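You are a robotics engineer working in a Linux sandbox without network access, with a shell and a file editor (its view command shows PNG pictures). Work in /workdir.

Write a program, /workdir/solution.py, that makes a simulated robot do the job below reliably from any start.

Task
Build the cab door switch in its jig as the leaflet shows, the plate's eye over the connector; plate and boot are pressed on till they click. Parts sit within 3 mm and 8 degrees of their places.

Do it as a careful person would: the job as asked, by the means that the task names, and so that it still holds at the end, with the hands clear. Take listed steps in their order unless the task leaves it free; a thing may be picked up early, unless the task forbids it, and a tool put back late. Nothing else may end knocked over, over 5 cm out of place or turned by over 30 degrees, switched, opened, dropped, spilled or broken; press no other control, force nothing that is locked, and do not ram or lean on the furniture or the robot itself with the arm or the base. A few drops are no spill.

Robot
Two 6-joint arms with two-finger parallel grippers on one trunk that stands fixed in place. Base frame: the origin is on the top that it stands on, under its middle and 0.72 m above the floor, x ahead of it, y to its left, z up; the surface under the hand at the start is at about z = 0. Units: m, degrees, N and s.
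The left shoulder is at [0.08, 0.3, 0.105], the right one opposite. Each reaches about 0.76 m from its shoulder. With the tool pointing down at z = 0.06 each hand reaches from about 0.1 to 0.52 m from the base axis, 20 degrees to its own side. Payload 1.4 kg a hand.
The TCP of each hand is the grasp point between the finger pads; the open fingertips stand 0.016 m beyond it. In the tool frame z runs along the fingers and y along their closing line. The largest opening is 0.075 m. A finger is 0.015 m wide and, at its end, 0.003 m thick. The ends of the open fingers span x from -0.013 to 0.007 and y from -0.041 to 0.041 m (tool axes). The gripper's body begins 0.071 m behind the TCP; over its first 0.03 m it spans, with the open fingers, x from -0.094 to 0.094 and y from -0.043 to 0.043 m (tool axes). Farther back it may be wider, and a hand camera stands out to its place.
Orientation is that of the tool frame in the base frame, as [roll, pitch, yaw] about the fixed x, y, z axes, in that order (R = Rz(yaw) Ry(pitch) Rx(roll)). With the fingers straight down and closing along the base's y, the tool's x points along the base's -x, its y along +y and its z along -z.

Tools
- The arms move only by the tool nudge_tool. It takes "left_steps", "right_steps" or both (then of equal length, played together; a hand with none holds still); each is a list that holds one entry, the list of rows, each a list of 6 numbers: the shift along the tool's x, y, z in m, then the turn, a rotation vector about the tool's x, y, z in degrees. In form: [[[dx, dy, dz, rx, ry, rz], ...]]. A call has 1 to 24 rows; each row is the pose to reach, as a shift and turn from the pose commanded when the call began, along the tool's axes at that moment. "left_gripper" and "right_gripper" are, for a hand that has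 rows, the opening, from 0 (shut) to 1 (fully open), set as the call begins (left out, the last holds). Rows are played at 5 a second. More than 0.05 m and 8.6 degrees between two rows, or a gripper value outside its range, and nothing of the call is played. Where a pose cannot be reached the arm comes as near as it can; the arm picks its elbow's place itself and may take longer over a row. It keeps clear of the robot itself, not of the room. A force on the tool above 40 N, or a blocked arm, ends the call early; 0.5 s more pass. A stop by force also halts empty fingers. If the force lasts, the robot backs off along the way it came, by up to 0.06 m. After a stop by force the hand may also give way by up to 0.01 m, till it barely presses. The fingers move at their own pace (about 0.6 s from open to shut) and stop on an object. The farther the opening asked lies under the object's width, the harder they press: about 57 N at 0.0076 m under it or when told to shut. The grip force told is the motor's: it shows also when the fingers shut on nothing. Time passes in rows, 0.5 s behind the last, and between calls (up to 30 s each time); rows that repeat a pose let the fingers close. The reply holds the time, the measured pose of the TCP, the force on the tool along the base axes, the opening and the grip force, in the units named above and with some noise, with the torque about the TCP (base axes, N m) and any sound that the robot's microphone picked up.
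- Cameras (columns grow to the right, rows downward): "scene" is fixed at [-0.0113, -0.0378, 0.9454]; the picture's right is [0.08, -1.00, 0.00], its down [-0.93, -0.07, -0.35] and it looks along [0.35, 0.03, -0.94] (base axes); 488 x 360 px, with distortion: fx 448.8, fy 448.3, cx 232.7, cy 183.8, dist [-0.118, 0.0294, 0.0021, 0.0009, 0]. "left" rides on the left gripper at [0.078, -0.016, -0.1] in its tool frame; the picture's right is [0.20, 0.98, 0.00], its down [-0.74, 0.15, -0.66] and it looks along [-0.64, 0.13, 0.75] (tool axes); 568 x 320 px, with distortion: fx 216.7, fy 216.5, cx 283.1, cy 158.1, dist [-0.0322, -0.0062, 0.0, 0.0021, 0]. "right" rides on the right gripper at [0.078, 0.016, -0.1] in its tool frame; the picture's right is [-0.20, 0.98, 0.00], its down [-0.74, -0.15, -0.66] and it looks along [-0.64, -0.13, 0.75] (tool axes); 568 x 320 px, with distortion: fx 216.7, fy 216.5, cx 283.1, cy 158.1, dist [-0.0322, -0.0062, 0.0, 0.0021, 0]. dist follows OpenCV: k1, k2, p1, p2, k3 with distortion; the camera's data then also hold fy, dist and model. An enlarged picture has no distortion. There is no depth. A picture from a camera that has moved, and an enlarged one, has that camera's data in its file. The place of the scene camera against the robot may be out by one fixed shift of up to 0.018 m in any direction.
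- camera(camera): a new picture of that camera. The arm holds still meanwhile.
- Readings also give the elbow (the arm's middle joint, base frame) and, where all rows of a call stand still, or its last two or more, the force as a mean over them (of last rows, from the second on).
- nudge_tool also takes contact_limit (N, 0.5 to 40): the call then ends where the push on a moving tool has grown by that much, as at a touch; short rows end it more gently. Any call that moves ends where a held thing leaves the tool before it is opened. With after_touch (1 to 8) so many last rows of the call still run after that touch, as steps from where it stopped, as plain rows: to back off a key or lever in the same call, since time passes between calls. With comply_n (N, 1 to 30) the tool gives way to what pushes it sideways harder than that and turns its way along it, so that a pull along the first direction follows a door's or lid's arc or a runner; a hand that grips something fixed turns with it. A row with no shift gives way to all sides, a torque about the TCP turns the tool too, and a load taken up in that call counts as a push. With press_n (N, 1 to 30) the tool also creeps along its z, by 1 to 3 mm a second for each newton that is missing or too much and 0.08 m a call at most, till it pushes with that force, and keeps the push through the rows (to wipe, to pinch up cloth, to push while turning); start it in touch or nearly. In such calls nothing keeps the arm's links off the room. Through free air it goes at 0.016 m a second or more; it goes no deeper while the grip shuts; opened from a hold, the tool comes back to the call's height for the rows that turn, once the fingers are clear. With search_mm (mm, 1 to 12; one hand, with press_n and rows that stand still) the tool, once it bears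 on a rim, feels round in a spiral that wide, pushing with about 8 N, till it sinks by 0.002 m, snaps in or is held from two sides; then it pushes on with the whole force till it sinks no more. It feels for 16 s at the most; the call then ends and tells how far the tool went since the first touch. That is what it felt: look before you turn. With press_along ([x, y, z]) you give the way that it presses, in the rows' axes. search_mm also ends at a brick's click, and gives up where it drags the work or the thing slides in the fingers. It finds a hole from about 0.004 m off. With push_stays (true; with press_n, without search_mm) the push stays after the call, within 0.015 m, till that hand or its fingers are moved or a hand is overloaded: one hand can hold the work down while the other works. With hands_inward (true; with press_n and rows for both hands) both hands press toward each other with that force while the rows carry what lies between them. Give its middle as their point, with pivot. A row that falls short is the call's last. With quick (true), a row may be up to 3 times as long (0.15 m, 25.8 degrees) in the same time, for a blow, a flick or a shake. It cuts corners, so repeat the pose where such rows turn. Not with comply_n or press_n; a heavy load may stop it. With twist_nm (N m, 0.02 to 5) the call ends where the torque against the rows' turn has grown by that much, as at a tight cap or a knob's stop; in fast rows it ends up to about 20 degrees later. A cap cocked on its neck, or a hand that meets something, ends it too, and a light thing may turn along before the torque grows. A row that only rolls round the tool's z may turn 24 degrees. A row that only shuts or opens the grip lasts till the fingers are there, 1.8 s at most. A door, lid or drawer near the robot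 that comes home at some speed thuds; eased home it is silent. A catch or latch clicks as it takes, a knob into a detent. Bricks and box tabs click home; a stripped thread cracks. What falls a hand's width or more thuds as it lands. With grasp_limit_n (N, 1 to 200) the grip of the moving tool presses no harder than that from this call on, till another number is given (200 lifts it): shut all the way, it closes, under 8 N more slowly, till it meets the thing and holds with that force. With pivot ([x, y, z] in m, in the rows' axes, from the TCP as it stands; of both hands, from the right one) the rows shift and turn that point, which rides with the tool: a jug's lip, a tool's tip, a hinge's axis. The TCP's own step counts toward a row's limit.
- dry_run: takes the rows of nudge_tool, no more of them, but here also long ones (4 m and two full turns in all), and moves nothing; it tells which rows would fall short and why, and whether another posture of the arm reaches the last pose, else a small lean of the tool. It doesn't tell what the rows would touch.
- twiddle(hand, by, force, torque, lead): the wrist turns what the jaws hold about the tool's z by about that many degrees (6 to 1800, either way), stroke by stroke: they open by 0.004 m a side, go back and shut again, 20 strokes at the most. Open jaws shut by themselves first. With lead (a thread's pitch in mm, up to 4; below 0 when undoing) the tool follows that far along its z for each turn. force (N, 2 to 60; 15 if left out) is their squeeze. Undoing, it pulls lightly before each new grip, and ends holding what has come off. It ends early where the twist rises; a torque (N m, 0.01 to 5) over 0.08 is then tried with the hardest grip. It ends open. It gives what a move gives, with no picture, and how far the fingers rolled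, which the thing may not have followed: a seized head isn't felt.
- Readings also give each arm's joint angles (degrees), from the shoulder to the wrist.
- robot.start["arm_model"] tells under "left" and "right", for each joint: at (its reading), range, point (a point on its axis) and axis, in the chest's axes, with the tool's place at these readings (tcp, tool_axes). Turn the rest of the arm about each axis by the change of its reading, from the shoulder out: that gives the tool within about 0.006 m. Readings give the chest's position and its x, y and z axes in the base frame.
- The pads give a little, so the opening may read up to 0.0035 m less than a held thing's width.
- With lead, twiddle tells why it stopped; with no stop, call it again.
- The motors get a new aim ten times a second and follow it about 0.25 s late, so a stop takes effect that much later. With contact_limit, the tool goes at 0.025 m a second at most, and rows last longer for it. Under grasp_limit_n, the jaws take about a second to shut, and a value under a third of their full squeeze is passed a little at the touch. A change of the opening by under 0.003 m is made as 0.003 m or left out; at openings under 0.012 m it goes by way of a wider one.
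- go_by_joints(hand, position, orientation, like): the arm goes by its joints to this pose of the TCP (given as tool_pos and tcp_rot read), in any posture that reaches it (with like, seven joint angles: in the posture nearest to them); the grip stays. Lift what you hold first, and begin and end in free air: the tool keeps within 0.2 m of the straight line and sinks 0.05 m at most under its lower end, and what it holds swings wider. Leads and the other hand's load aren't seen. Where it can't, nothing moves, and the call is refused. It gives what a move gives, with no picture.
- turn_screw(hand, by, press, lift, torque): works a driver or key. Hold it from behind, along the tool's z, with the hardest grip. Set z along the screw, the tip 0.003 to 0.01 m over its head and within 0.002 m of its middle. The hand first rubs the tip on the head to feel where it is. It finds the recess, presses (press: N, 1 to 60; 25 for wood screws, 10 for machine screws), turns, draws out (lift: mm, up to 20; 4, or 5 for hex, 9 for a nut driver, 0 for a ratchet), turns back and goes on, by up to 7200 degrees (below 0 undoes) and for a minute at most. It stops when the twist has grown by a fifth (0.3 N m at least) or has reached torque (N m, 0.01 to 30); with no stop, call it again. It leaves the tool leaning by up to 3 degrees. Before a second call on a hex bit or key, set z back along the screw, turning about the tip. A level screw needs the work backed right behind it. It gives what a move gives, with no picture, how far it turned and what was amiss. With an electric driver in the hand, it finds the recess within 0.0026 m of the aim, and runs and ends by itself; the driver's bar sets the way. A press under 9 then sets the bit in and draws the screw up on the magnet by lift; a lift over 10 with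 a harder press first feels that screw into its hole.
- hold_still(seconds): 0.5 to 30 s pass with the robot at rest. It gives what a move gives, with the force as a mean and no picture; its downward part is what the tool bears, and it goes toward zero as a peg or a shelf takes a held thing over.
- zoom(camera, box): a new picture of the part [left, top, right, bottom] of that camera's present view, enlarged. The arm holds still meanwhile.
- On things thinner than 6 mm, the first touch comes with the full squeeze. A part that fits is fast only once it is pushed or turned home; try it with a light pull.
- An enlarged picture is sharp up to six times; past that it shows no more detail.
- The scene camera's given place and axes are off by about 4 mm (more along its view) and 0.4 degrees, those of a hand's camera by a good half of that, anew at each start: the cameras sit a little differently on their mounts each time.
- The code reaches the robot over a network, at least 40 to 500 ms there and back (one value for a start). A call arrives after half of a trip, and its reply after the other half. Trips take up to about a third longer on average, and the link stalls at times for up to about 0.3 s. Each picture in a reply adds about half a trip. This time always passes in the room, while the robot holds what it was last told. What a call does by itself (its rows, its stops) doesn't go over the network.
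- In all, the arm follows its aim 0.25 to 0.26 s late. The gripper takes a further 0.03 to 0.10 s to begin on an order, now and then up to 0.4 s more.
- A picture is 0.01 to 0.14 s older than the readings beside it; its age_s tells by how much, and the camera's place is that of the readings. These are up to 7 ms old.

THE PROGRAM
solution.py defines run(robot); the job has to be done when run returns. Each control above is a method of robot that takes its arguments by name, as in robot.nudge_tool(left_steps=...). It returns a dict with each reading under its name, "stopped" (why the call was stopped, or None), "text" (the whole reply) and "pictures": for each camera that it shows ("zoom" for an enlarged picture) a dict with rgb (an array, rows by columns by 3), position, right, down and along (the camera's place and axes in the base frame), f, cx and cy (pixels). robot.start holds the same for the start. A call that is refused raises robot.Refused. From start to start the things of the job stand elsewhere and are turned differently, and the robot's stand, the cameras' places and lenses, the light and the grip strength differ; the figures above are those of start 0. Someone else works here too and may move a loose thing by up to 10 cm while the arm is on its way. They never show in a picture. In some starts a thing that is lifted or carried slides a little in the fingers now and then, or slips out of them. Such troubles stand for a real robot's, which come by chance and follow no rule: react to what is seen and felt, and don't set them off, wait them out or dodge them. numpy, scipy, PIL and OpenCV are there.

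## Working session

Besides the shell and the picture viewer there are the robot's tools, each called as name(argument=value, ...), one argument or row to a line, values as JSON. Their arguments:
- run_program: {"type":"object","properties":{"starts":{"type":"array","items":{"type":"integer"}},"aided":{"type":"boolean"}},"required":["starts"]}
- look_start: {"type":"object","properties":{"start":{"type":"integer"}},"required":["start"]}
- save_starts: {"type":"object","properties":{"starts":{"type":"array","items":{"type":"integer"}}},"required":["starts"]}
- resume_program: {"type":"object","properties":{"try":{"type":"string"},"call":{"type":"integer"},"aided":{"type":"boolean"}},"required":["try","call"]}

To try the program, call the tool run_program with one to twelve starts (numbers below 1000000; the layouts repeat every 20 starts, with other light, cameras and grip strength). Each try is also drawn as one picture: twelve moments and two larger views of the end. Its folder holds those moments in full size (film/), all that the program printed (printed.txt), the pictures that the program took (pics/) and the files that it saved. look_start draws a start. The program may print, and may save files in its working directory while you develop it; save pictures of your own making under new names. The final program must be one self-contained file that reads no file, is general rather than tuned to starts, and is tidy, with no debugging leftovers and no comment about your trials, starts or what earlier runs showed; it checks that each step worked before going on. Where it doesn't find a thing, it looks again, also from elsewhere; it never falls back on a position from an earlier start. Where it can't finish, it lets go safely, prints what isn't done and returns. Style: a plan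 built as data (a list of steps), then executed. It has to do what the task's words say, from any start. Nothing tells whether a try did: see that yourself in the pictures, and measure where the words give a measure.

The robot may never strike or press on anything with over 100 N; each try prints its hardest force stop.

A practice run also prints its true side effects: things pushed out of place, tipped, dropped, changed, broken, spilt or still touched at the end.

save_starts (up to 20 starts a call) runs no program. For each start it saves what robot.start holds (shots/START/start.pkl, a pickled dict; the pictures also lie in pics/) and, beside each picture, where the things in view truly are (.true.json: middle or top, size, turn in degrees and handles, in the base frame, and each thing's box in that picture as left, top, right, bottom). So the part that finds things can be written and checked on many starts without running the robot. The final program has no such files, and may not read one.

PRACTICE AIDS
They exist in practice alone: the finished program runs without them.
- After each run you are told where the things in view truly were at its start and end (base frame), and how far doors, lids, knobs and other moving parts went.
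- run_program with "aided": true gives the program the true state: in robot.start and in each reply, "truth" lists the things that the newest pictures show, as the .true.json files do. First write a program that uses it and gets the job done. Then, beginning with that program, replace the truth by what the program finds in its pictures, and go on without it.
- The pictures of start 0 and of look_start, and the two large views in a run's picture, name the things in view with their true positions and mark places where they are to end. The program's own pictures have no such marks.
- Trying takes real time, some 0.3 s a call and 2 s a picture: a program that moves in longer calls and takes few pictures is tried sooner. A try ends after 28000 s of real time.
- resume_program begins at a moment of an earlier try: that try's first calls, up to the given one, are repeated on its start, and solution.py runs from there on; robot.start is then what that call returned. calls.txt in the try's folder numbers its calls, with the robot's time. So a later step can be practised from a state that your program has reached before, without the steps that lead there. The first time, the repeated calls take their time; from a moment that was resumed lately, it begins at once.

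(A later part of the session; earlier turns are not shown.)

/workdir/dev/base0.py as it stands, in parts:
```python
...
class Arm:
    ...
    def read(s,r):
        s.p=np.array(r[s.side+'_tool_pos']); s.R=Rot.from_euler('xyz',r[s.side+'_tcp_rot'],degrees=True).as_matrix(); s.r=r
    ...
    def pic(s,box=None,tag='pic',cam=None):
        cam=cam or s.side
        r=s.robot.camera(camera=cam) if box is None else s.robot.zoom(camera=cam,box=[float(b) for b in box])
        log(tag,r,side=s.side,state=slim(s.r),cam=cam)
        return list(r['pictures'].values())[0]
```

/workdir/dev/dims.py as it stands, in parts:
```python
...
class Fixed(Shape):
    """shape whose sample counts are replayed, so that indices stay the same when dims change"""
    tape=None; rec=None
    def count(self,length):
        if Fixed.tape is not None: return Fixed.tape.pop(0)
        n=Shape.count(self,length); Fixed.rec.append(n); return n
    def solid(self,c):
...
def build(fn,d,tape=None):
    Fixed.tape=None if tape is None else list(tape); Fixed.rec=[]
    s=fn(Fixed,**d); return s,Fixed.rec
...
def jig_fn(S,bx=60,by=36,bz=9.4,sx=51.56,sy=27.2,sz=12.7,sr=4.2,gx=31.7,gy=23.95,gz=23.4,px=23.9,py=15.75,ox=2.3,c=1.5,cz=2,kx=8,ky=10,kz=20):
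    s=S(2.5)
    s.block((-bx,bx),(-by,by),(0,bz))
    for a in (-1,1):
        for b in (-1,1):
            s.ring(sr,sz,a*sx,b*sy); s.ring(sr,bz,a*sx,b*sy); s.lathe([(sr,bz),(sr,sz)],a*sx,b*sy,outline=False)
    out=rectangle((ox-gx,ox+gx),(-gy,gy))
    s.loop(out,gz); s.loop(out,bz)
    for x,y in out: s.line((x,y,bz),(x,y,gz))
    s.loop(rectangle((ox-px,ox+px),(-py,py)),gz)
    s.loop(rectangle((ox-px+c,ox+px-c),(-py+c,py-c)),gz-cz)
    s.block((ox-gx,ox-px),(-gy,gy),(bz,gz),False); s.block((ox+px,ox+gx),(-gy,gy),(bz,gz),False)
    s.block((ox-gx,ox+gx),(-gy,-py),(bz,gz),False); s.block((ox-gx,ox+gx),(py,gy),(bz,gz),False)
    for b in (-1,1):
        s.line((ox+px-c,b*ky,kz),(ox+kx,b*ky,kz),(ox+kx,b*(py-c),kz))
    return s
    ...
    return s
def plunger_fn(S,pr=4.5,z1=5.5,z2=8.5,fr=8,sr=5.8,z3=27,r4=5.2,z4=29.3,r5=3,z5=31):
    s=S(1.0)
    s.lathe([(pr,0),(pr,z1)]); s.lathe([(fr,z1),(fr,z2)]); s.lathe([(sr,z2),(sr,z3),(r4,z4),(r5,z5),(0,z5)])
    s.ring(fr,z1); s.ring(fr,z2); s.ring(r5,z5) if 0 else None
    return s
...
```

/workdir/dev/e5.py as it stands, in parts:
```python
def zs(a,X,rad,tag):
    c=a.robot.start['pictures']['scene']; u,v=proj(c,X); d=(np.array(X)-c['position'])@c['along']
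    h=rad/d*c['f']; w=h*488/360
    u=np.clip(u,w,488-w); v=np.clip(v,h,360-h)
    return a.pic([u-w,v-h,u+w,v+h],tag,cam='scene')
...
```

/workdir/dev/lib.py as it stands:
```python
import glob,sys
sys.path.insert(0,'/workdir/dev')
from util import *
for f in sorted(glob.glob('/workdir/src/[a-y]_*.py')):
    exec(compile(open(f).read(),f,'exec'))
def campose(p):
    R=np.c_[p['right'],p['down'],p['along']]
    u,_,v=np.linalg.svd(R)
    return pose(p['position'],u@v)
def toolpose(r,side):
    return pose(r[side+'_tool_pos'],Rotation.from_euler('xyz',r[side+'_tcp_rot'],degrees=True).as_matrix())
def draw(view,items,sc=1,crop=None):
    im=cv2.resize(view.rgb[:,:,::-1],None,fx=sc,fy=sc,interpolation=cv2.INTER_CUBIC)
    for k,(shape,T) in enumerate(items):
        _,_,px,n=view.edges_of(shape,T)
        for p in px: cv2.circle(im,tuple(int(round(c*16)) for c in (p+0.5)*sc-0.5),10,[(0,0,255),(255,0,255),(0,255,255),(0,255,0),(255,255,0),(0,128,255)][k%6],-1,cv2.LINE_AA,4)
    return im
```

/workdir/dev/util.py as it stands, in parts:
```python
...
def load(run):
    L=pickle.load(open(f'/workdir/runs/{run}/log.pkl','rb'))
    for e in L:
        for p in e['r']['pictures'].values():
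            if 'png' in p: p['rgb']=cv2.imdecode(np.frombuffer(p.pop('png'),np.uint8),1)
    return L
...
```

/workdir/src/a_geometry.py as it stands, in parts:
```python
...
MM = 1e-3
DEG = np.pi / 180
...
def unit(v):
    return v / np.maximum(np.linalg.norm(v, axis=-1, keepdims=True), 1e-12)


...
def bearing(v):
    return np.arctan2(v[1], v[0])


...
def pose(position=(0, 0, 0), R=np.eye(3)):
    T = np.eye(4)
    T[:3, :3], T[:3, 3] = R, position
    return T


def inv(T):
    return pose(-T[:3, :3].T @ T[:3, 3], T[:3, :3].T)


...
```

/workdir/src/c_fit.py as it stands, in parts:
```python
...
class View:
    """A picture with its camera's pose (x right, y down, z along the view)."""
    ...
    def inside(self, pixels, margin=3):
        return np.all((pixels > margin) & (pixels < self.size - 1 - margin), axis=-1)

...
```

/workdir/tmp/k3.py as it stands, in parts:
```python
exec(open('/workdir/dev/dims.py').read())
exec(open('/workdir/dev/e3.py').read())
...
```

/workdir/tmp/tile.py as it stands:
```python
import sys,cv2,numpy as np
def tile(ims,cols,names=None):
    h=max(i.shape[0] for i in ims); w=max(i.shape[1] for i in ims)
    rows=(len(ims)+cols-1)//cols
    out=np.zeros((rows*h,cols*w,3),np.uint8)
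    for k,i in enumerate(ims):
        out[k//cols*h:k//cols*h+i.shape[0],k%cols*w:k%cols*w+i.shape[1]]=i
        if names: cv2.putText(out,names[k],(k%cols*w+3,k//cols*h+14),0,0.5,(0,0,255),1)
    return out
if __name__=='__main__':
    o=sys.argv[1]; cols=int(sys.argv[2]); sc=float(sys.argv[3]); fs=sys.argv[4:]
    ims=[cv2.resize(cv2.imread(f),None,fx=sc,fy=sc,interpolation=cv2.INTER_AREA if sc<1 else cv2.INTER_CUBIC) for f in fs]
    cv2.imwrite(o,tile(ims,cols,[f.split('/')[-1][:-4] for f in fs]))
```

run_program(
  starts=[19],
  aided=true,
)

```text
start 19: the program ran to its end; ended at 18 s after 22 calls; force stops 0; side effects: none; picture: runs/008_start19/film.png
truly, at the start (base frame, m): brown switch housing middle [0.301, 0.081, 0.018], turned 7.0 degrees; coil spring middle [0.397, 0.099, 0.023], turned 20.0 degrees; white plunger middle [0.391, -0.045, 0.015], turned 87.0 degrees; steel switch plate middle [0.283, 0.151, 0.006], turned -136.0 degrees; black rubber boot middle [0.31, -0.154, 0.011], turned -70.0 degrees; boot tip middle [0.378, 0.28, 0.018], slid to 0.0 (shut 0.0, open 0.004); grey switch cover middle [0.392, 0.281, 0.008], turned 6.0 degrees; red thumb screw middle [0.418, 0.39, 0.024], turned -90.0 degrees; boot tip middle [0.325, 0.198, 0.018], slid to 0.0 (shut 0.0, open 0.004); grey switch cover middle [0.339, 0.196, 0.008], turned -9.0 degrees; red thumb screw middle [0.418, 0.43, 0.024], turned -90.0 degrees; boot tip middle [0.268, 0.275, 0.018], slid to 0.0 (shut 0.0, open 0.004); grey switch cover middle [0.282, 0.273, 0.008], turned -10.0 degrees; screw holder middle [0.418, 0.45, 0.008], turned -90.0 degrees; red thumb screw middle [0.418, 0.47, 0.024], turned -90.0 degrees; grey switch cover middle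 [0.23, 0.185, 0.008], turned 18.0 degrees
truly, at the end (base frame, m): brown switch housing middle [0.301, 0.081, 0.018], turned 7.0 degrees; coil spring middle [0.397, 0.099, 0.023], turned 20.0 degrees; white plunger middle [0.391, -0.045, 0.015], turned 87.0 degrees; steel switch plate middle [0.283, 0.151, 0.006], turned -136.0 degrees; black rubber boot middle [0.31, -0.154, 0.011], turned -70.0 degrees; switch plunger middle [0.321, 0.655, 0.038], slid to 0.0 (shut 0.0, open 0.008); blue door switch middle [0.321, 0.641, 0.018], turned -90.0 degrees; red thumb screw middle [0.418, 0.47, 0.024], turned -90.0 degrees; switch carrier middle [0.343, 0.65, 0.008], turned -90.0 degrees; switch plunger middle [0.365, 0.655, 0.038], slid to 0.0 (shut 0.0, open 0.008); blue door switch middle [0.365, 0.641, 0.018], turned -90.0 degrees; red thumb screw middle [0.418, 0.43, 0.024], turned -90.0 degrees; screw holder middle [0.418, 0.45, 0.008], turned -90.0 degrees; red thumb screw middle [0.418, 0.39, 0.024], turned -90.0 degrees; boot tip middle [0.268, 0.275, 0.018], slid to 0.0 (shut 0.0, open 0.004); grey switch cover middle [0.282, 0.273, 0.008], turned -10.0 degrees
truly, parts that move: boot tip slides from 0 (shut) to 4 (open) mm: 0 at the start, 0 to 0 on the way, 0 at the end; switch plunger slides from 0 (shut) to 8 (open) mm: 0 at the start, 0 to 0 on the way, 0 at the end
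move left t 1.2 cmd [0.3   0.297 0.13 ] err mm [ 1.3 -1.8 -0.2] deg [-0.3  0.2 -0.1] F [1.0, 0.4, 0.1] q [0.8, 3.1, 0.0, 100.5, 76.7, 89.7, 0.7] None
move left t 3.5 cmd [0.25 0.3  0.12] err mm [1.6 0.2 0.4] deg [-0.4 -0.2  0.4] F [0.3, 0.0, 0.2] q [10.4, -12.9, 0.0, 117.0, 75.7, 89.7, -54.1] None
move left t 5.6 cmd [0.25 0.3  0.12] err mm [-4.1 -0.9 -1. ] deg [ 0.1  0.6 -0.5] F [-0.5, 0.0, -0.6] q [4.2, -9.2, 0.0, 114.5, 75.3, 90.1, -16.3] None
move left t 7.6 cmd [0.25 0.3  0.12] err mm [-0.4  0.1 -0.8] deg [ 0.2  0.2 -0.3] F [2.3, 0.3, -0.1] q [-4.5, -8.9, 0.0, 114.1, 75.0, 90.2, 20.2] None
move left t 10.8 cmd [0.25 0.3  0.12] err mm [2.1 1.2 0.4] deg [ 0.2 -0.5 -0.3] F [-0.1, -0.9, 0.8] q [-13.3, -21.2, 0.0, 122.8, 77.9, 90.1, 101.4] None
move left t 14.6 cmd [0.3   0.297 0.13 ] err mm [-1.6  0.6 -0.2] deg [-0.1  0.1  0.7] F [-1.7, 1.2, -1.3] q [0.3, 2.3, 0.0, 101.2, 76.6, 89.9, 1.0] None
move left t 16.0 cmd [0.25 0.42 0.13] err mm [-1.7 -1.2 -0.2] deg [0.3 0.2 0.3] F [-1.1, -0.2, -1.9] q [-31.7, -1.2, 0.0, 104.7, 76.5, 90.4, -1.4] None
move left t 17.2 cmd [0.2  0.5  0.13] err mm [ 0.1 -0.6  1.7] deg [0.3 0.2 0.2] F [0.8, -0.9, -0.1] q [-54.0, 3.3, 0.0, 99.8, 76.9, 90.3, -3.8] None
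```

```bash
cd /workdir; python3 tmp/tile.py tmp/a.png 4 1 $(ls runs/008_start19/pics/*.png | grep -v 000_)
```

```text
(no output)
```

View /workdir/tmp/a.png

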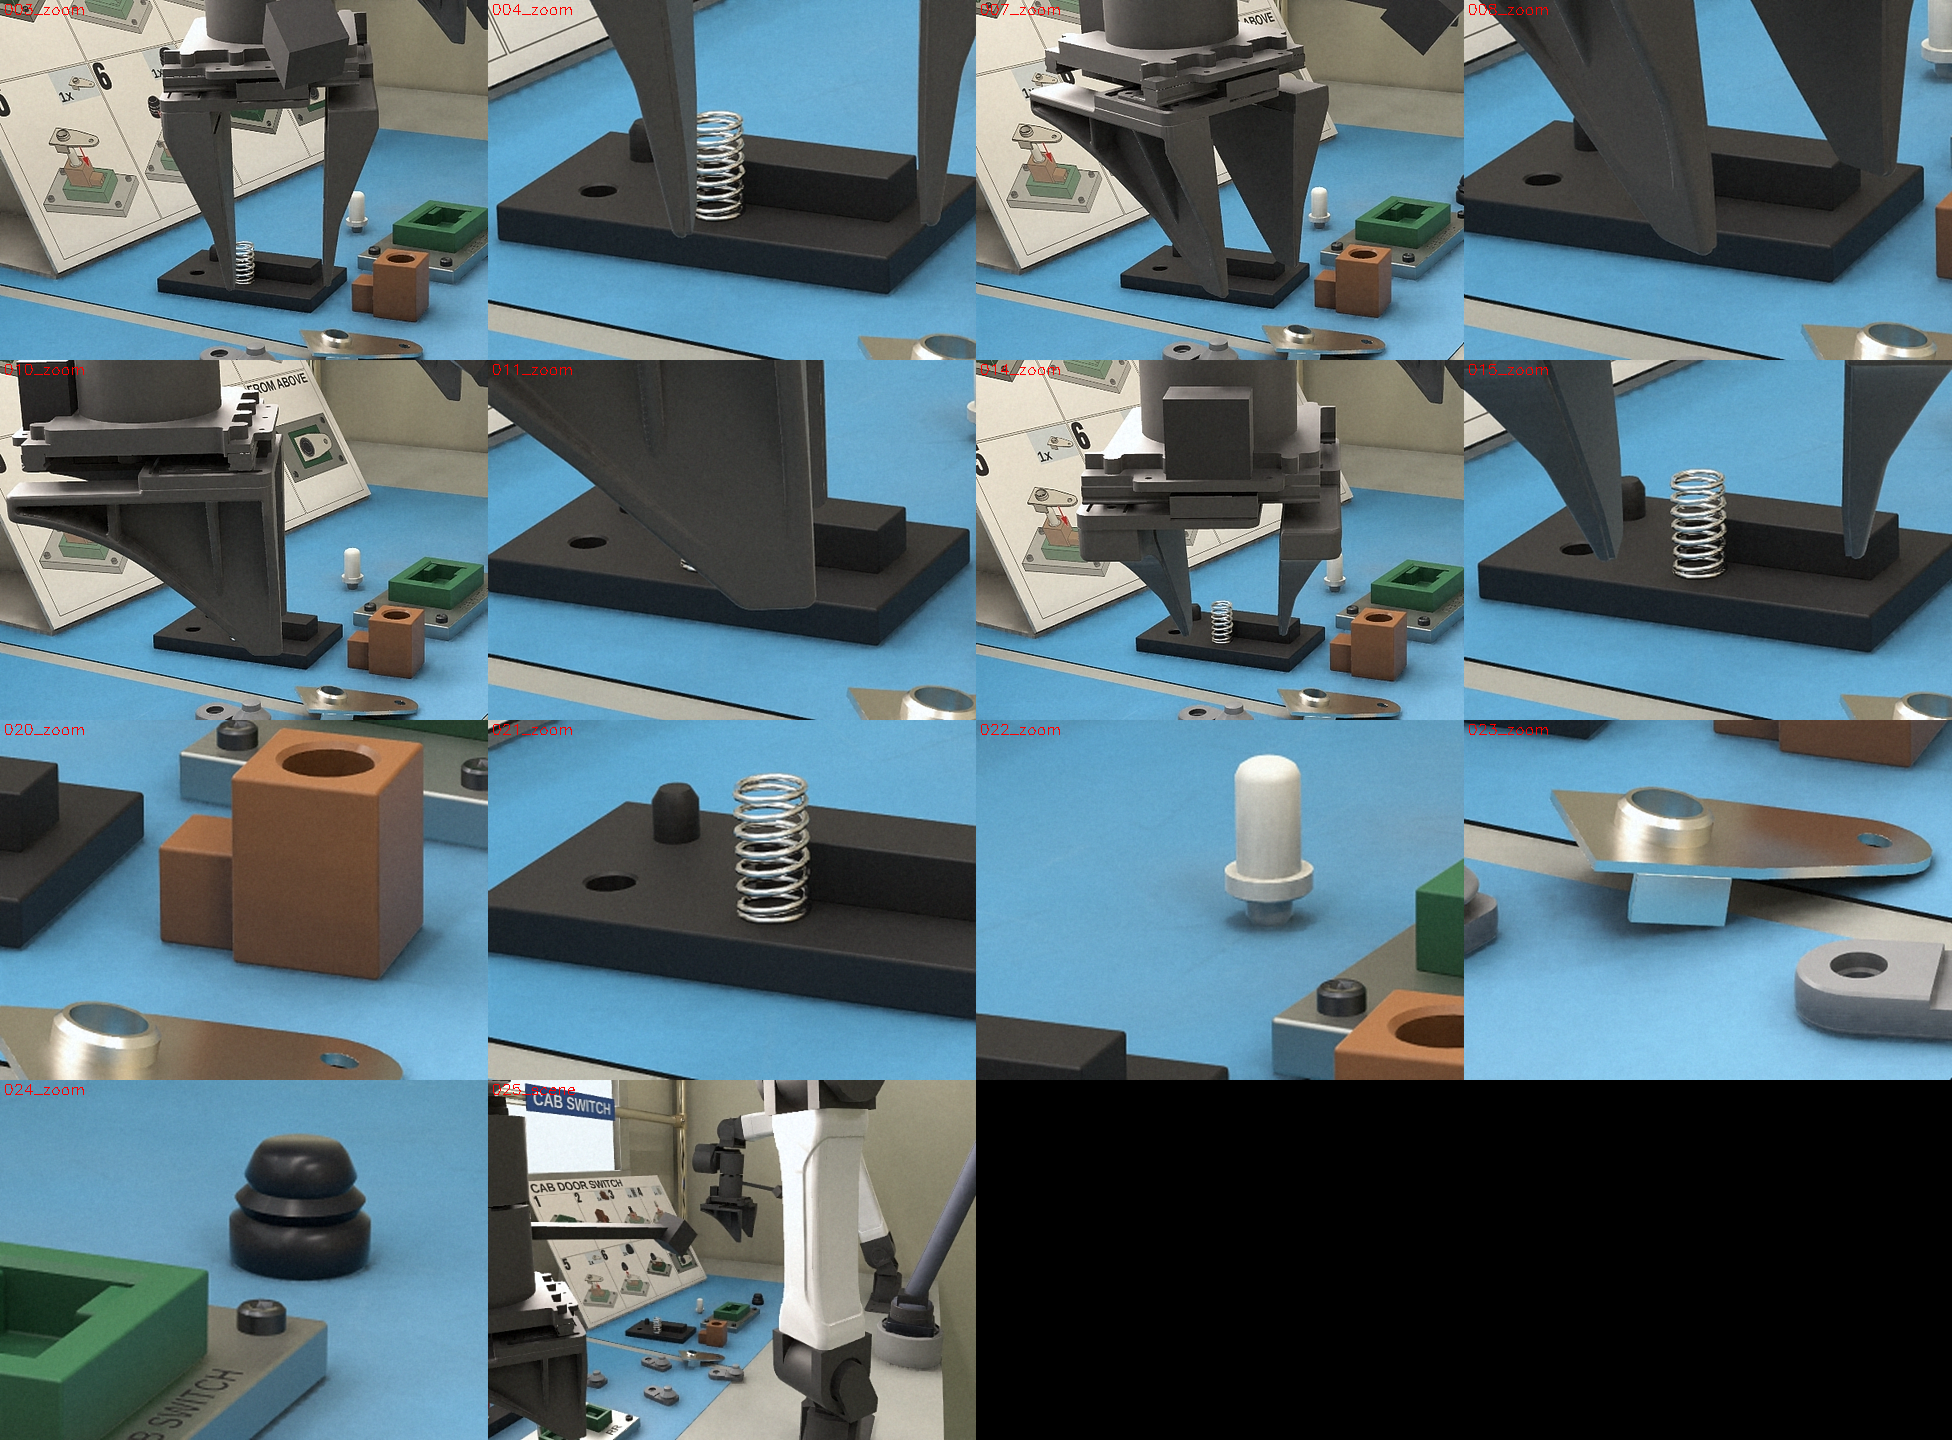

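```bash
cd /workdir; cat > src/b_shapes.py <<'E'

# ---------------------------------------------------------------- shapes

class Shape:
    """The edges, round outlines and convex pieces of a thing. Built in mm, kept in m.

    An edge point shows where its two faces look to different sides of the line of sight; a sharp
    edge is given two opposite faces, so that it always shows.
    """

    def __init__(self, spacing=1.5):
        self.spacing = spacing
        self.edges = np.zeros((0, 4, 3))
        self.round = np.zeros((0, 4))
        self.corners = np.zeros((0, 3))
        self.solids = []

    def shares(self, length):
        n = max(2, int(round(length / self.spacing)))
        return (np.arange(n)[:, None] + 0.5) / n

    def add(self, points, tangents, faces):
        self.edges = np.vstack([self.edges, np.stack(np.broadcast_arrays(points * MM, unit(tangents), *faces), 1)])

    def line(self, *corners, faces=(Z, -Z)):
        for a, b in zip(np.array(corners, float), np.array(corners[1:], float)):
            self.add(a + self.shares(np.linalg.norm(b - a)) * (b - a), b - a, faces)

    def loop(self, outline, z):
        self.line(*[(x, y, z) for x, y in list(outline) + [outline[0]]])

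    def ring(self, radius, z, x=0.0, y=0.0, arc=(0, 360), slopes=((0, 1), (0, -1))):
        a = (arc[0] + (arc[1] - arc[0]) * self.shares(radius * (arc[1] - arc[0]) * DEG)) * DEG
        out = np.cos(a) * X + np.sin(a) * Y
        self.add([x, y, z] + radius * out, np.cross(Z, out), [nr * out + nz * Z for nr, nz in slopes])

    def solid(self, corners):
        corners = np.array(corners, float) * MM
        self.solids.append(np.unique(ConvexHull(corners).equations.round(7), axis=0))
        self.corners = np.vstack([self.corners, corners])

    def block(self, xs, ys, zs, edges=True):
        self.solid(list(itertools.product(xs, ys, zs)))
        if edges:
            outline = rectangle(xs, ys)
            for z in zs:
                self.loop(outline, z)
            for x, y in outline:
                self.line((x, y, zs[0]), (x, y, zs[1]))

    def post(self, profile, x=0.0, y=0.0):
        a = np.arange(16) * np.pi / 8
        self.solid([(x + r * np.cos(b), y + r * np.sin(b), z) for r, z in profile for b in a])

    def lathe(self, profile):
        """A convex body of revolution about z; profile is (radius, z) from the bottom up."""
        self.post(profile)
        profile = np.array(profile, float)
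        sides = np.diff(profile, axis=0)
        slopes = np.vstack([(0, -1), unit(sides[:, ::-1] * [1, -1]), (0, 1)])
        for k, (radius, z) in enumerate(profile):
            self.ring(radius, z, slopes=slopes[k:k + 2])
        for start, side, slope in zip(profile, sides, slopes[1:]):
            along = start + self.shares(np.linalg.norm(side)) * side
            self.round = np.vstack([self.round, np.c_[along * MM, np.tile(slope, (len(along), 1))]])

    def outline(self, eye):
        """Edge points and their directions as seen from eye, and which of them show."""
        r, z, nr, nz = np.repeat(self.round, 2, axis=0).T
        cos = (r * nr - nz * (eye[2] - z)) / np.maximum(nr * np.hypot(eye[0], eye[1]), 1e-9)
        a = bearing(eye) + np.arccos(np.clip(cos, -1, 1)) * np.tile([1, -1], len(self.round))
        rim = np.c_[r * np.cos(a), r * np.sin(a), z]
        along = unit(np.cross(np.c_[nr * np.cos(a), nr * np.sin(a), nz], rim - eye))
        points, tangents, first, second = self.edges.transpose(1, 0, 2)
        shows = (first * (eye - points)).sum(axis=1) * (second * (eye - points)).sum(axis=1) <= 0
        return np.vstack([points, rim]), np.vstack([tangents, along]), np.r_[shows, np.abs(cos) < 1]

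    def hides(self, eye, points, grow=-0.15 * MM):
        """Which points lie behind or inside the shape, grown by the given margin."""
        hidden = np.zeros(len(points), bool)
        for planes in self.solids:
            gap = planes[:, :3] @ eye + planes[:, 3] - grow
            rate = (points - eye) @ planes[:, :3].T
            t = -gap / np.where(np.abs(rate) < 1e-12, 1e-12, rate)
            enter = np.where(rate < 0, t, 0).max(axis=1)
            leave = np.where(rate >= 0, t, 1).min(axis=1)
            hidden |= enter < np.minimum(leave, 1)
        return hidden

    def gap_to(self, points):
        """A lower bound of each point's distance from the shape; negative inside."""
        return np.min([(points @ p[:, :3].T + p[:, 3]).max(axis=1) for p in self.solids], axis=0)


def rectangle(xs, ys):
    return [(xs[0], ys[0]), (xs[1], ys[0]), (xs[1], ys[1]), (xs[0], ys[1])]

E
python3 - <<'E'
s=open('/workdir/dev/dims.py').read()
s=s.replace('''    def count(self,length):
        if Fixed.tape is not None: return Fixed.tape.pop(0)
        n=Shape.count(self,length); Fixed.rec.append(n); return n''','''    def shares(self,length):
        if Fixed.tape is not None: return Fixed.tape.pop(0)
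        n=Shape.shares(self,length); Fixed.rec.append(n); return n''')
s=s.replace("s.lathe([(sr,bz),(sr,sz)],a*sx,b*sy,outline=False)","s.post([(sr,bz),(sr,sz)],a*sx,b*sy)")
s=s[:s.index("def plunger_fn")]+'''def plunger_fn(S,pr=4.2,z1=6,z2=9,fr=8,sr=6,z5=31,rr=4):
    s=S(1.0)
    s.lathe([(pr,0),(pr,z1)]); s.lathe([(fr,z1),(fr,z2)])
    s.lathe([(sr,z2)]+[(sr-rr+rr*np.cos(a),z5-rr+rr*np.sin(a)) for a in np.array([0,22,45,68,90])*DEG])
    s.ring(fr,z2,slopes=((1,0),(0,-1)))
    return s
def boot_fn(S,r0=13,z1=7,r2=11,z2=9,r3=12,z3=11.2,r4=9.3,z4=14,r5=10.3,z5=16.3,r6=8,z6=21,r7=6,z7=22):
    s=S(1.0)
    s.lathe([(r0,0),(r0,z1),(r2,z2)]); s.lathe([(r2,z2),(r3,z3),(r4,z4)]); s.lathe([(r4,z4),(r5,z5),(r6,z6),(r7,z7)])
    return s
def spring_fn(S,r=6.8,h=24.5,z0=0.3):
    s=S(1.0); s.lathe([(r,z0),(r,h)]); return s
def finger_fn(S,sg=1,xb=7,tz=16,xa=-4,t0=2.5,kz=-4,t1=6,xk=7.5,bz=-50,t2=18,xc=9,sl=1.25,yi=0.0,yb=1.0,pz=9,px=-13):
    s=S(1.0)
    s.line((xb,0,tz),(xb,sg*t0,tz),(xk,sg*t1,kz),(xc,sg*t2,bz),faces=(Z,-Z))
    s.line((xb,0,tz),(xa,0,tz),(px,sg*yi,pz),(px-sl*(pz-bz)*0.5,sg*yb,(pz+bz)/2),faces=(X*0+Y*sg,-Y*sg*0+unit(np.array([-1,0,1.2]))))
    s.line((xb,0,tz),(xk,sg*yi,kz),(xc,sg*yb,bz),faces=(Z,-Z))
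    return s
'''
open('/workdir/dev/dims.py','w').write(s)
E
cat > tmp/f1.py <<'E'
exec(open('/workdir/dev/dims.py').read())
L=load('006_start12')
ims=[]
for i in (222,228,246,252):
    e=L[i]; p=pic(e); side=e['side']; T=toolpose(e['state'],side); v=View(p,inv(T)@campose(p)); o=e['state'][side+'_opening']
    print(i,o,p['f'],v.camera[:3,3])
    items=[]
    for sg in (1,-1):
        s=build(finger_fn,dict(sg=sg))[0]; s.edges[:,2]=Z; s.edges[:,3]=-Z
        items.append((s,pose([0,sg*o/2,0])))
    v.rgb=(255*(v.rgb/255.)**0.5).astype(np.uint8)
    ims.append(draw(v,items,1.7))
cv2.imwrite('tmp/a.png',tile(ims,2))
E
python3 tmp/f1.py
```

```text
222 0.075 576.3 [ 0.0779142   0.01637222 -0.10096607]
228 0.034 1047.0 [ 0.07776814  0.01631432 -0.10087056]
246 0.075 576.3 [ 0.07847196 -0.016487   -0.10024306]
252 0.034 1047.0 [ 0.0784973  -0.01648678 -0.10008022]
```

View /workdir/tmp/a.png

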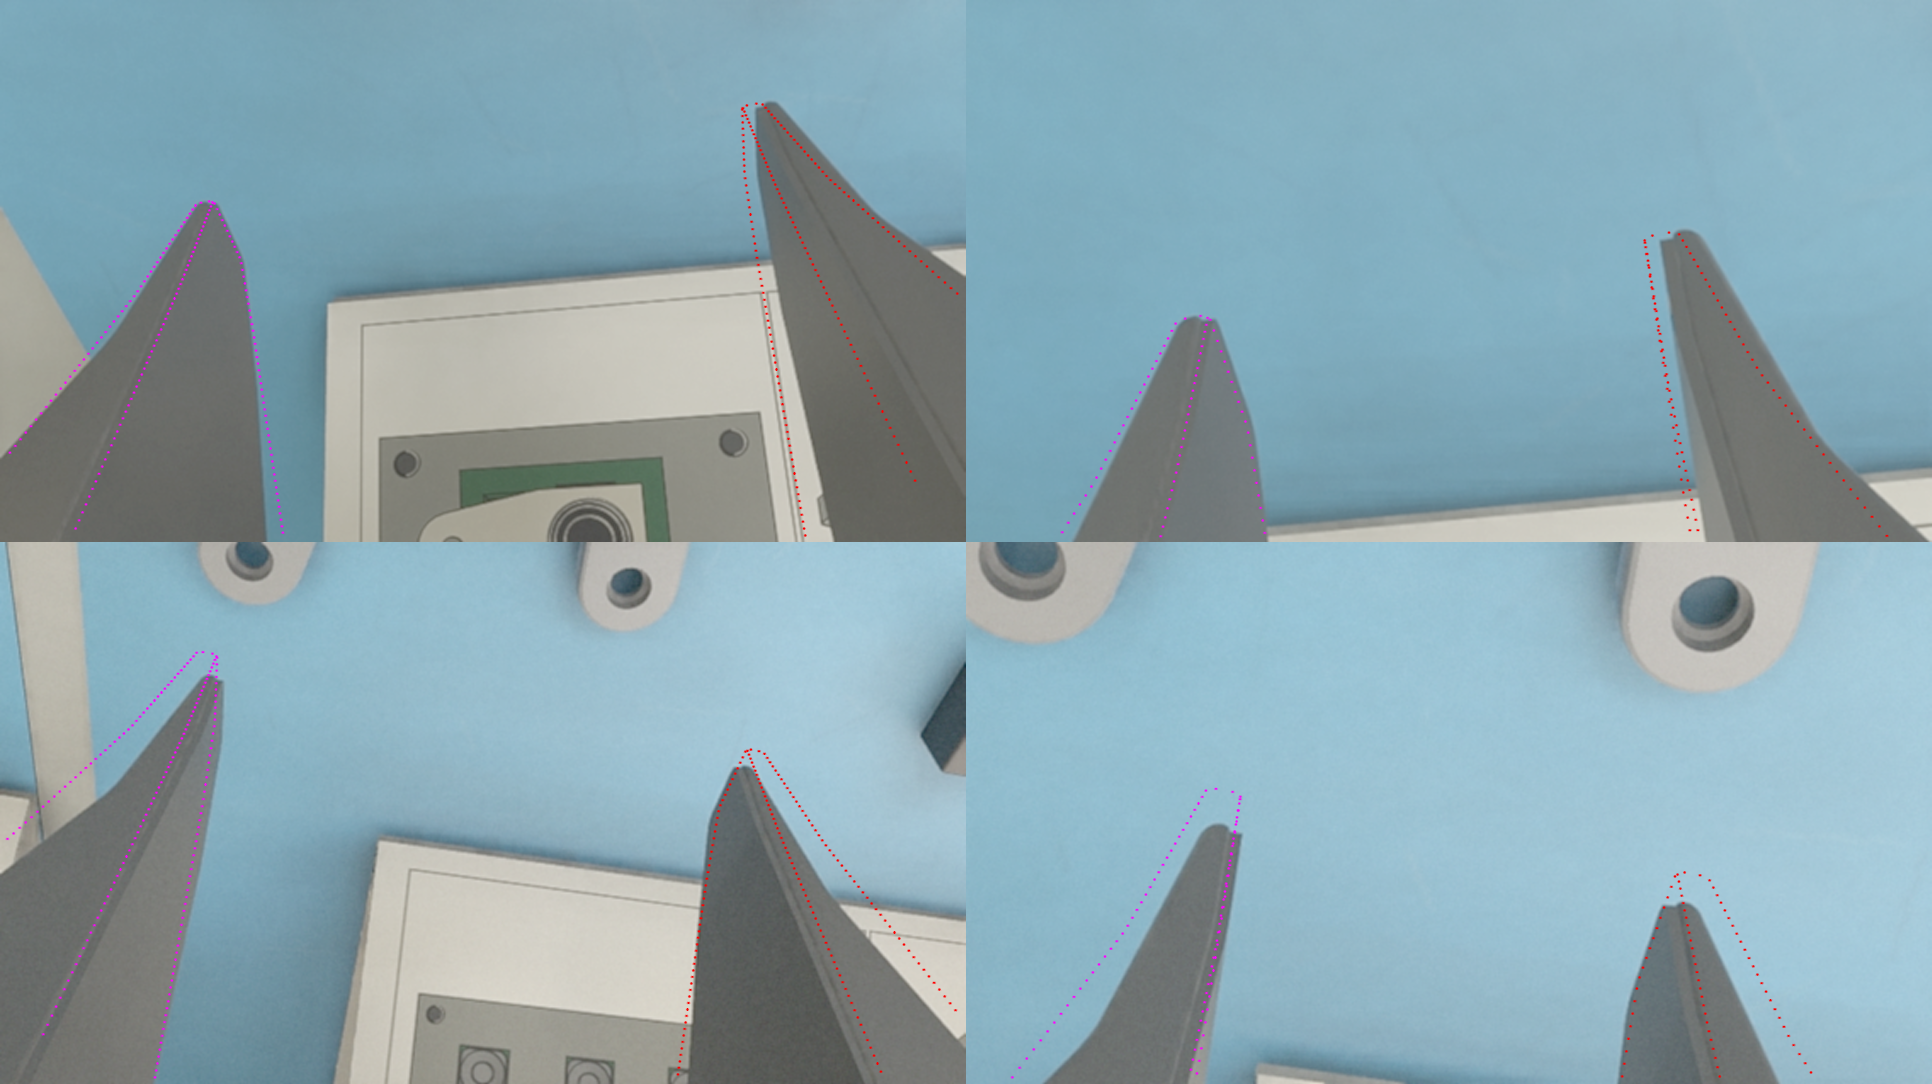

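```bash
cd /workdir; ls; ls src dev tmp runs; cat src/a_geometry.py src/b_shapes.py
```

```text
dev
pics
runs
shots
solution.py
src
start0
tmp
dev:
base0.py
dims.py
e1.py
e2.py
e3.py
e4.py
e5.py
lib.py
util.py

runs:
002_start1
003_start12
004_start12
005_start12
006_start12
007_start32
007_start52
008_start19

src:
a_geometry.py
b_shapes.py
c_fit.py

tmp:
a.png
f1.py
j1.py
j2.py
j3.py
j4.py
jig5.pkl
k1.py
k2.py
k3.py
m0.png
m1.png
m2.png
m3.png
m4.png
mont.py
tile.py
v.py
import itertools
from dataclasses import dataclass, field

import cv2
import numpy as np
from scipy.optimize import least_squares
from scipy.spatial import ConvexHull
from scipy.spatial.transform import Rotation

MM = 1e-3
DEG = np.pi / 180
X, Y, Z = np.eye(3)


# ---------------------------------------------------------------- poses (4 x 4 matrices)

def unit(v):
    return v / np.maximum(np.linalg.norm(v, axis=-1, keepdims=True), 1e-12)


def turn(vector):
    return cv2.Rodrigues(np.asarray(vector, float))[0]


def turn_vector(R):
    return Rotation.from_matrix(R).as_rotvec()


def turn_onto(a, b):
    """The smallest rotation that takes direction a to direction b."""
    axis = np.cross(a, b)
    if np.linalg.norm(axis) < 1e-9:
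        axis = np.cross(a, [0.48, 0.6, 0.64])
    return turn(unit(axis) * angle(a, b))


def angle(a, b):
    return np.arctan2(np.linalg.norm(np.cross(a, b)), np.dot(a, b))


def bearing(v):
    return np.arctan2(v[1], v[0])


def wrap(a):
    return (a + np.pi) % (2 * np.pi) - np.pi


def pose(position=(0, 0, 0), R=np.eye(3)):
    T = np.eye(4)
    T[:3, :3], T[:3, 3] = R, position
    return T


def inv(T):
    return pose(-T[:3, :3].T @ T[:3, 3], T[:3, :3].T)


def apply(T, points):
    return np.asarray(points, float) @ T[:3, :3].T + T[:3, 3]


def shifted(T, shift):
    return pose(T[:3, 3] + shift, T[:3, :3])


def moved(T, step):
    """T shifted by step[:3] and turned about its own origin by step[3:], in the outer axes."""
    return pose(T[:3, 3] + step[:3], turn(step[3:]) @ T[:3, :3])


def difference(A, B):
    """The step with moved(B, step) == A."""
    return np.r_[A[:3, 3] - B[:3, 3], turn_vector(A[:3, :3] @ B[:3, :3].T)]


def hand_axes(heading, pitch=0.0, roll=0.0):
    """Fingers down, camera looking towards heading; pitch swings the fingertips that way."""
    return turn(heading * Z) @ turn(-pitch * Y) @ turn(roll * X) @ np.diag([-1.0, 1, -1])


# ---------------------------------------------------------------- shapes

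class Shape:
    """The edges, round outlines and convex pieces of a thing. Built in mm, kept in m.

    An edge point shows where its two faces look to different sides of the line of sight; a sharp
    edge is given two opposite faces, so that it always shows.
    """

    def __init__(self, spacing=1.5):
        self.spacing = spacing
        self.edges = np.zeros((0, 4, 3))
        self.round = np.zeros((0, 4))
        self.corners = np.zeros((0, 3))
        self.solids = []

    def shares(self, length):
        n = max(2, int(round(length / self.spacing)))
        return (np.arange(n)[:, None] + 0.5) / n

    def add(self, points, tangents, faces):
        self.edges = np.vstack([self.edges, np.stack(np.broadcast_arrays(points * MM, unit(tangents), *faces), 1)])

    def line(self, *corners, faces=(Z, -Z)):
        for a, b in zip(np.array(corners, float), np.array(corners[1:], float)):
            self.add(a + self.shares(np.linalg.norm(b - a)) * (b - a), b - a, faces)

    def loop(self, outline, z):
        self.line(*[(x, y, z) for x, y in list(outline) + [outline[0]]])

    def ring(self, radius, z, x=0.0, y=0.0, arc=(0, 360), slopes=((0, 1), (0, -1))):
        a = (arc[0] + (arc[1] - arc[0]) * self.shares(radius * (arc[1] - arc[0]) * DEG)) * DEG
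        out = np.cos(a) * X + np.sin(a) * Y
        self.add([x, y, z] + radius * out, np.cross(Z, out), [nr * out + nz * Z for nr, nz in slopes])

    def solid(self, corners):
        corners = np.array(corners, float) * MM
        self.solids.append(np.unique(ConvexHull(corners).equations.round(7), axis=0))
        self.corners = np.vstack([self.corners, corners])

    def block(self, xs, ys, zs, edges=True):
        self.solid(list(itertools.product(xs, ys, zs)))
        if edges:
            outline = rectangle(xs, ys)
            for z in zs:
                self.loop(outline, z)
            for x, y in outline:
                self.line((x, y, zs[0]), (x, y, zs[1]))

    def post(self, profile, x=0.0, y=0.0):
        a = np.arange(16) * np.pi / 8
        self.solid([(x + r * np.cos(b), y + r * np.sin(b), z) for r, z in profile for b in a])

    def lathe(self, profile):
        """A convex body of revolution about z; profile is (radius, z) from the bottom up."""
        self.post(profile)
        profile = np.array(profile, float)
        sides = np.diff(profile, axis=0)
        slopes = np.vstack([(0, -1), unit(sides[:, ::-1] * [1, -1]), (0, 1)])
        for k, (radius, z) in enumerate(profile):
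            self.ring(radius, z, slopes=slopes[k:k + 2])
        for start, side, slope in zip(profile, sides, slopes[1:]):
            along = start + self.shares(np.linalg.norm(side)) * side
            self.round = np.vstack([self.round, np.c_[along * MM, np.tile(slope, (len(along), 1))]])

    def outline(self, eye):
        """Edge points and their directions as seen from eye, and which of them show."""
        r, z, nr, nz = np.repeat(self.round, 2, axis=0).T
        cos = (r * nr - nz * (eye[2] - z)) / np.maximum(nr * np.hypot(eye[0], eye[1]), 1e-9)
        a = bearing(eye) + np.arccos(np.clip(cos, -1, 1)) * np.tile([1, -1], len(self.round))
        rim = np.c_[r * np.cos(a), r * np.sin(a), z]
        along = unit(np.cross(np.c_[nr * np.cos(a), nr * np.sin(a), nz], rim - eye))
        points, tangents, first, second = self.edges.transpose(1, 0, 2)
        shows = (first * (eye - points)).sum(axis=1) * (second * (eye - points)).sum(axis=1) <= 0
        return np.vstack([points, rim]), np.vstack([tangents, along]), np.r_[shows, np.abs(cos) < 1]

    def hides(self, eye, points, grow=-0.15 * MM):
        """Which points lie behind or inside the shape, grown by the given margin."""
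        hidden = np.zeros(len(points), bool)
        for planes in self.solids:
            gap = planes[:, :3] @ eye + planes[:, 3] - grow
            rate = (points - eye) @ planes[:, :3].T
            t = -gap / np.where(np.abs(rate) < 1e-12, 1e-12, rate)
            enter = np.where(rate < 0, t, 0).max(axis=1)
            leave = np.where(rate >= 0, t, 1).min(axis=1)
            hidden |= enter < np.minimum(leave, 1)
        return hidden

    def gap_to(self, points):
        """A lower bound of each point's distance from the shape; negative inside."""
        return np.min([(points @ p[:, :3].T + p[:, 3]).max(axis=1) for p in self.solids], axis=0)


def rectangle(xs, ys):
    return [(xs[0], ys[0]), (xs[1], ys[0]), (xs[1], ys[1]), (xs[0], ys[1])]
```

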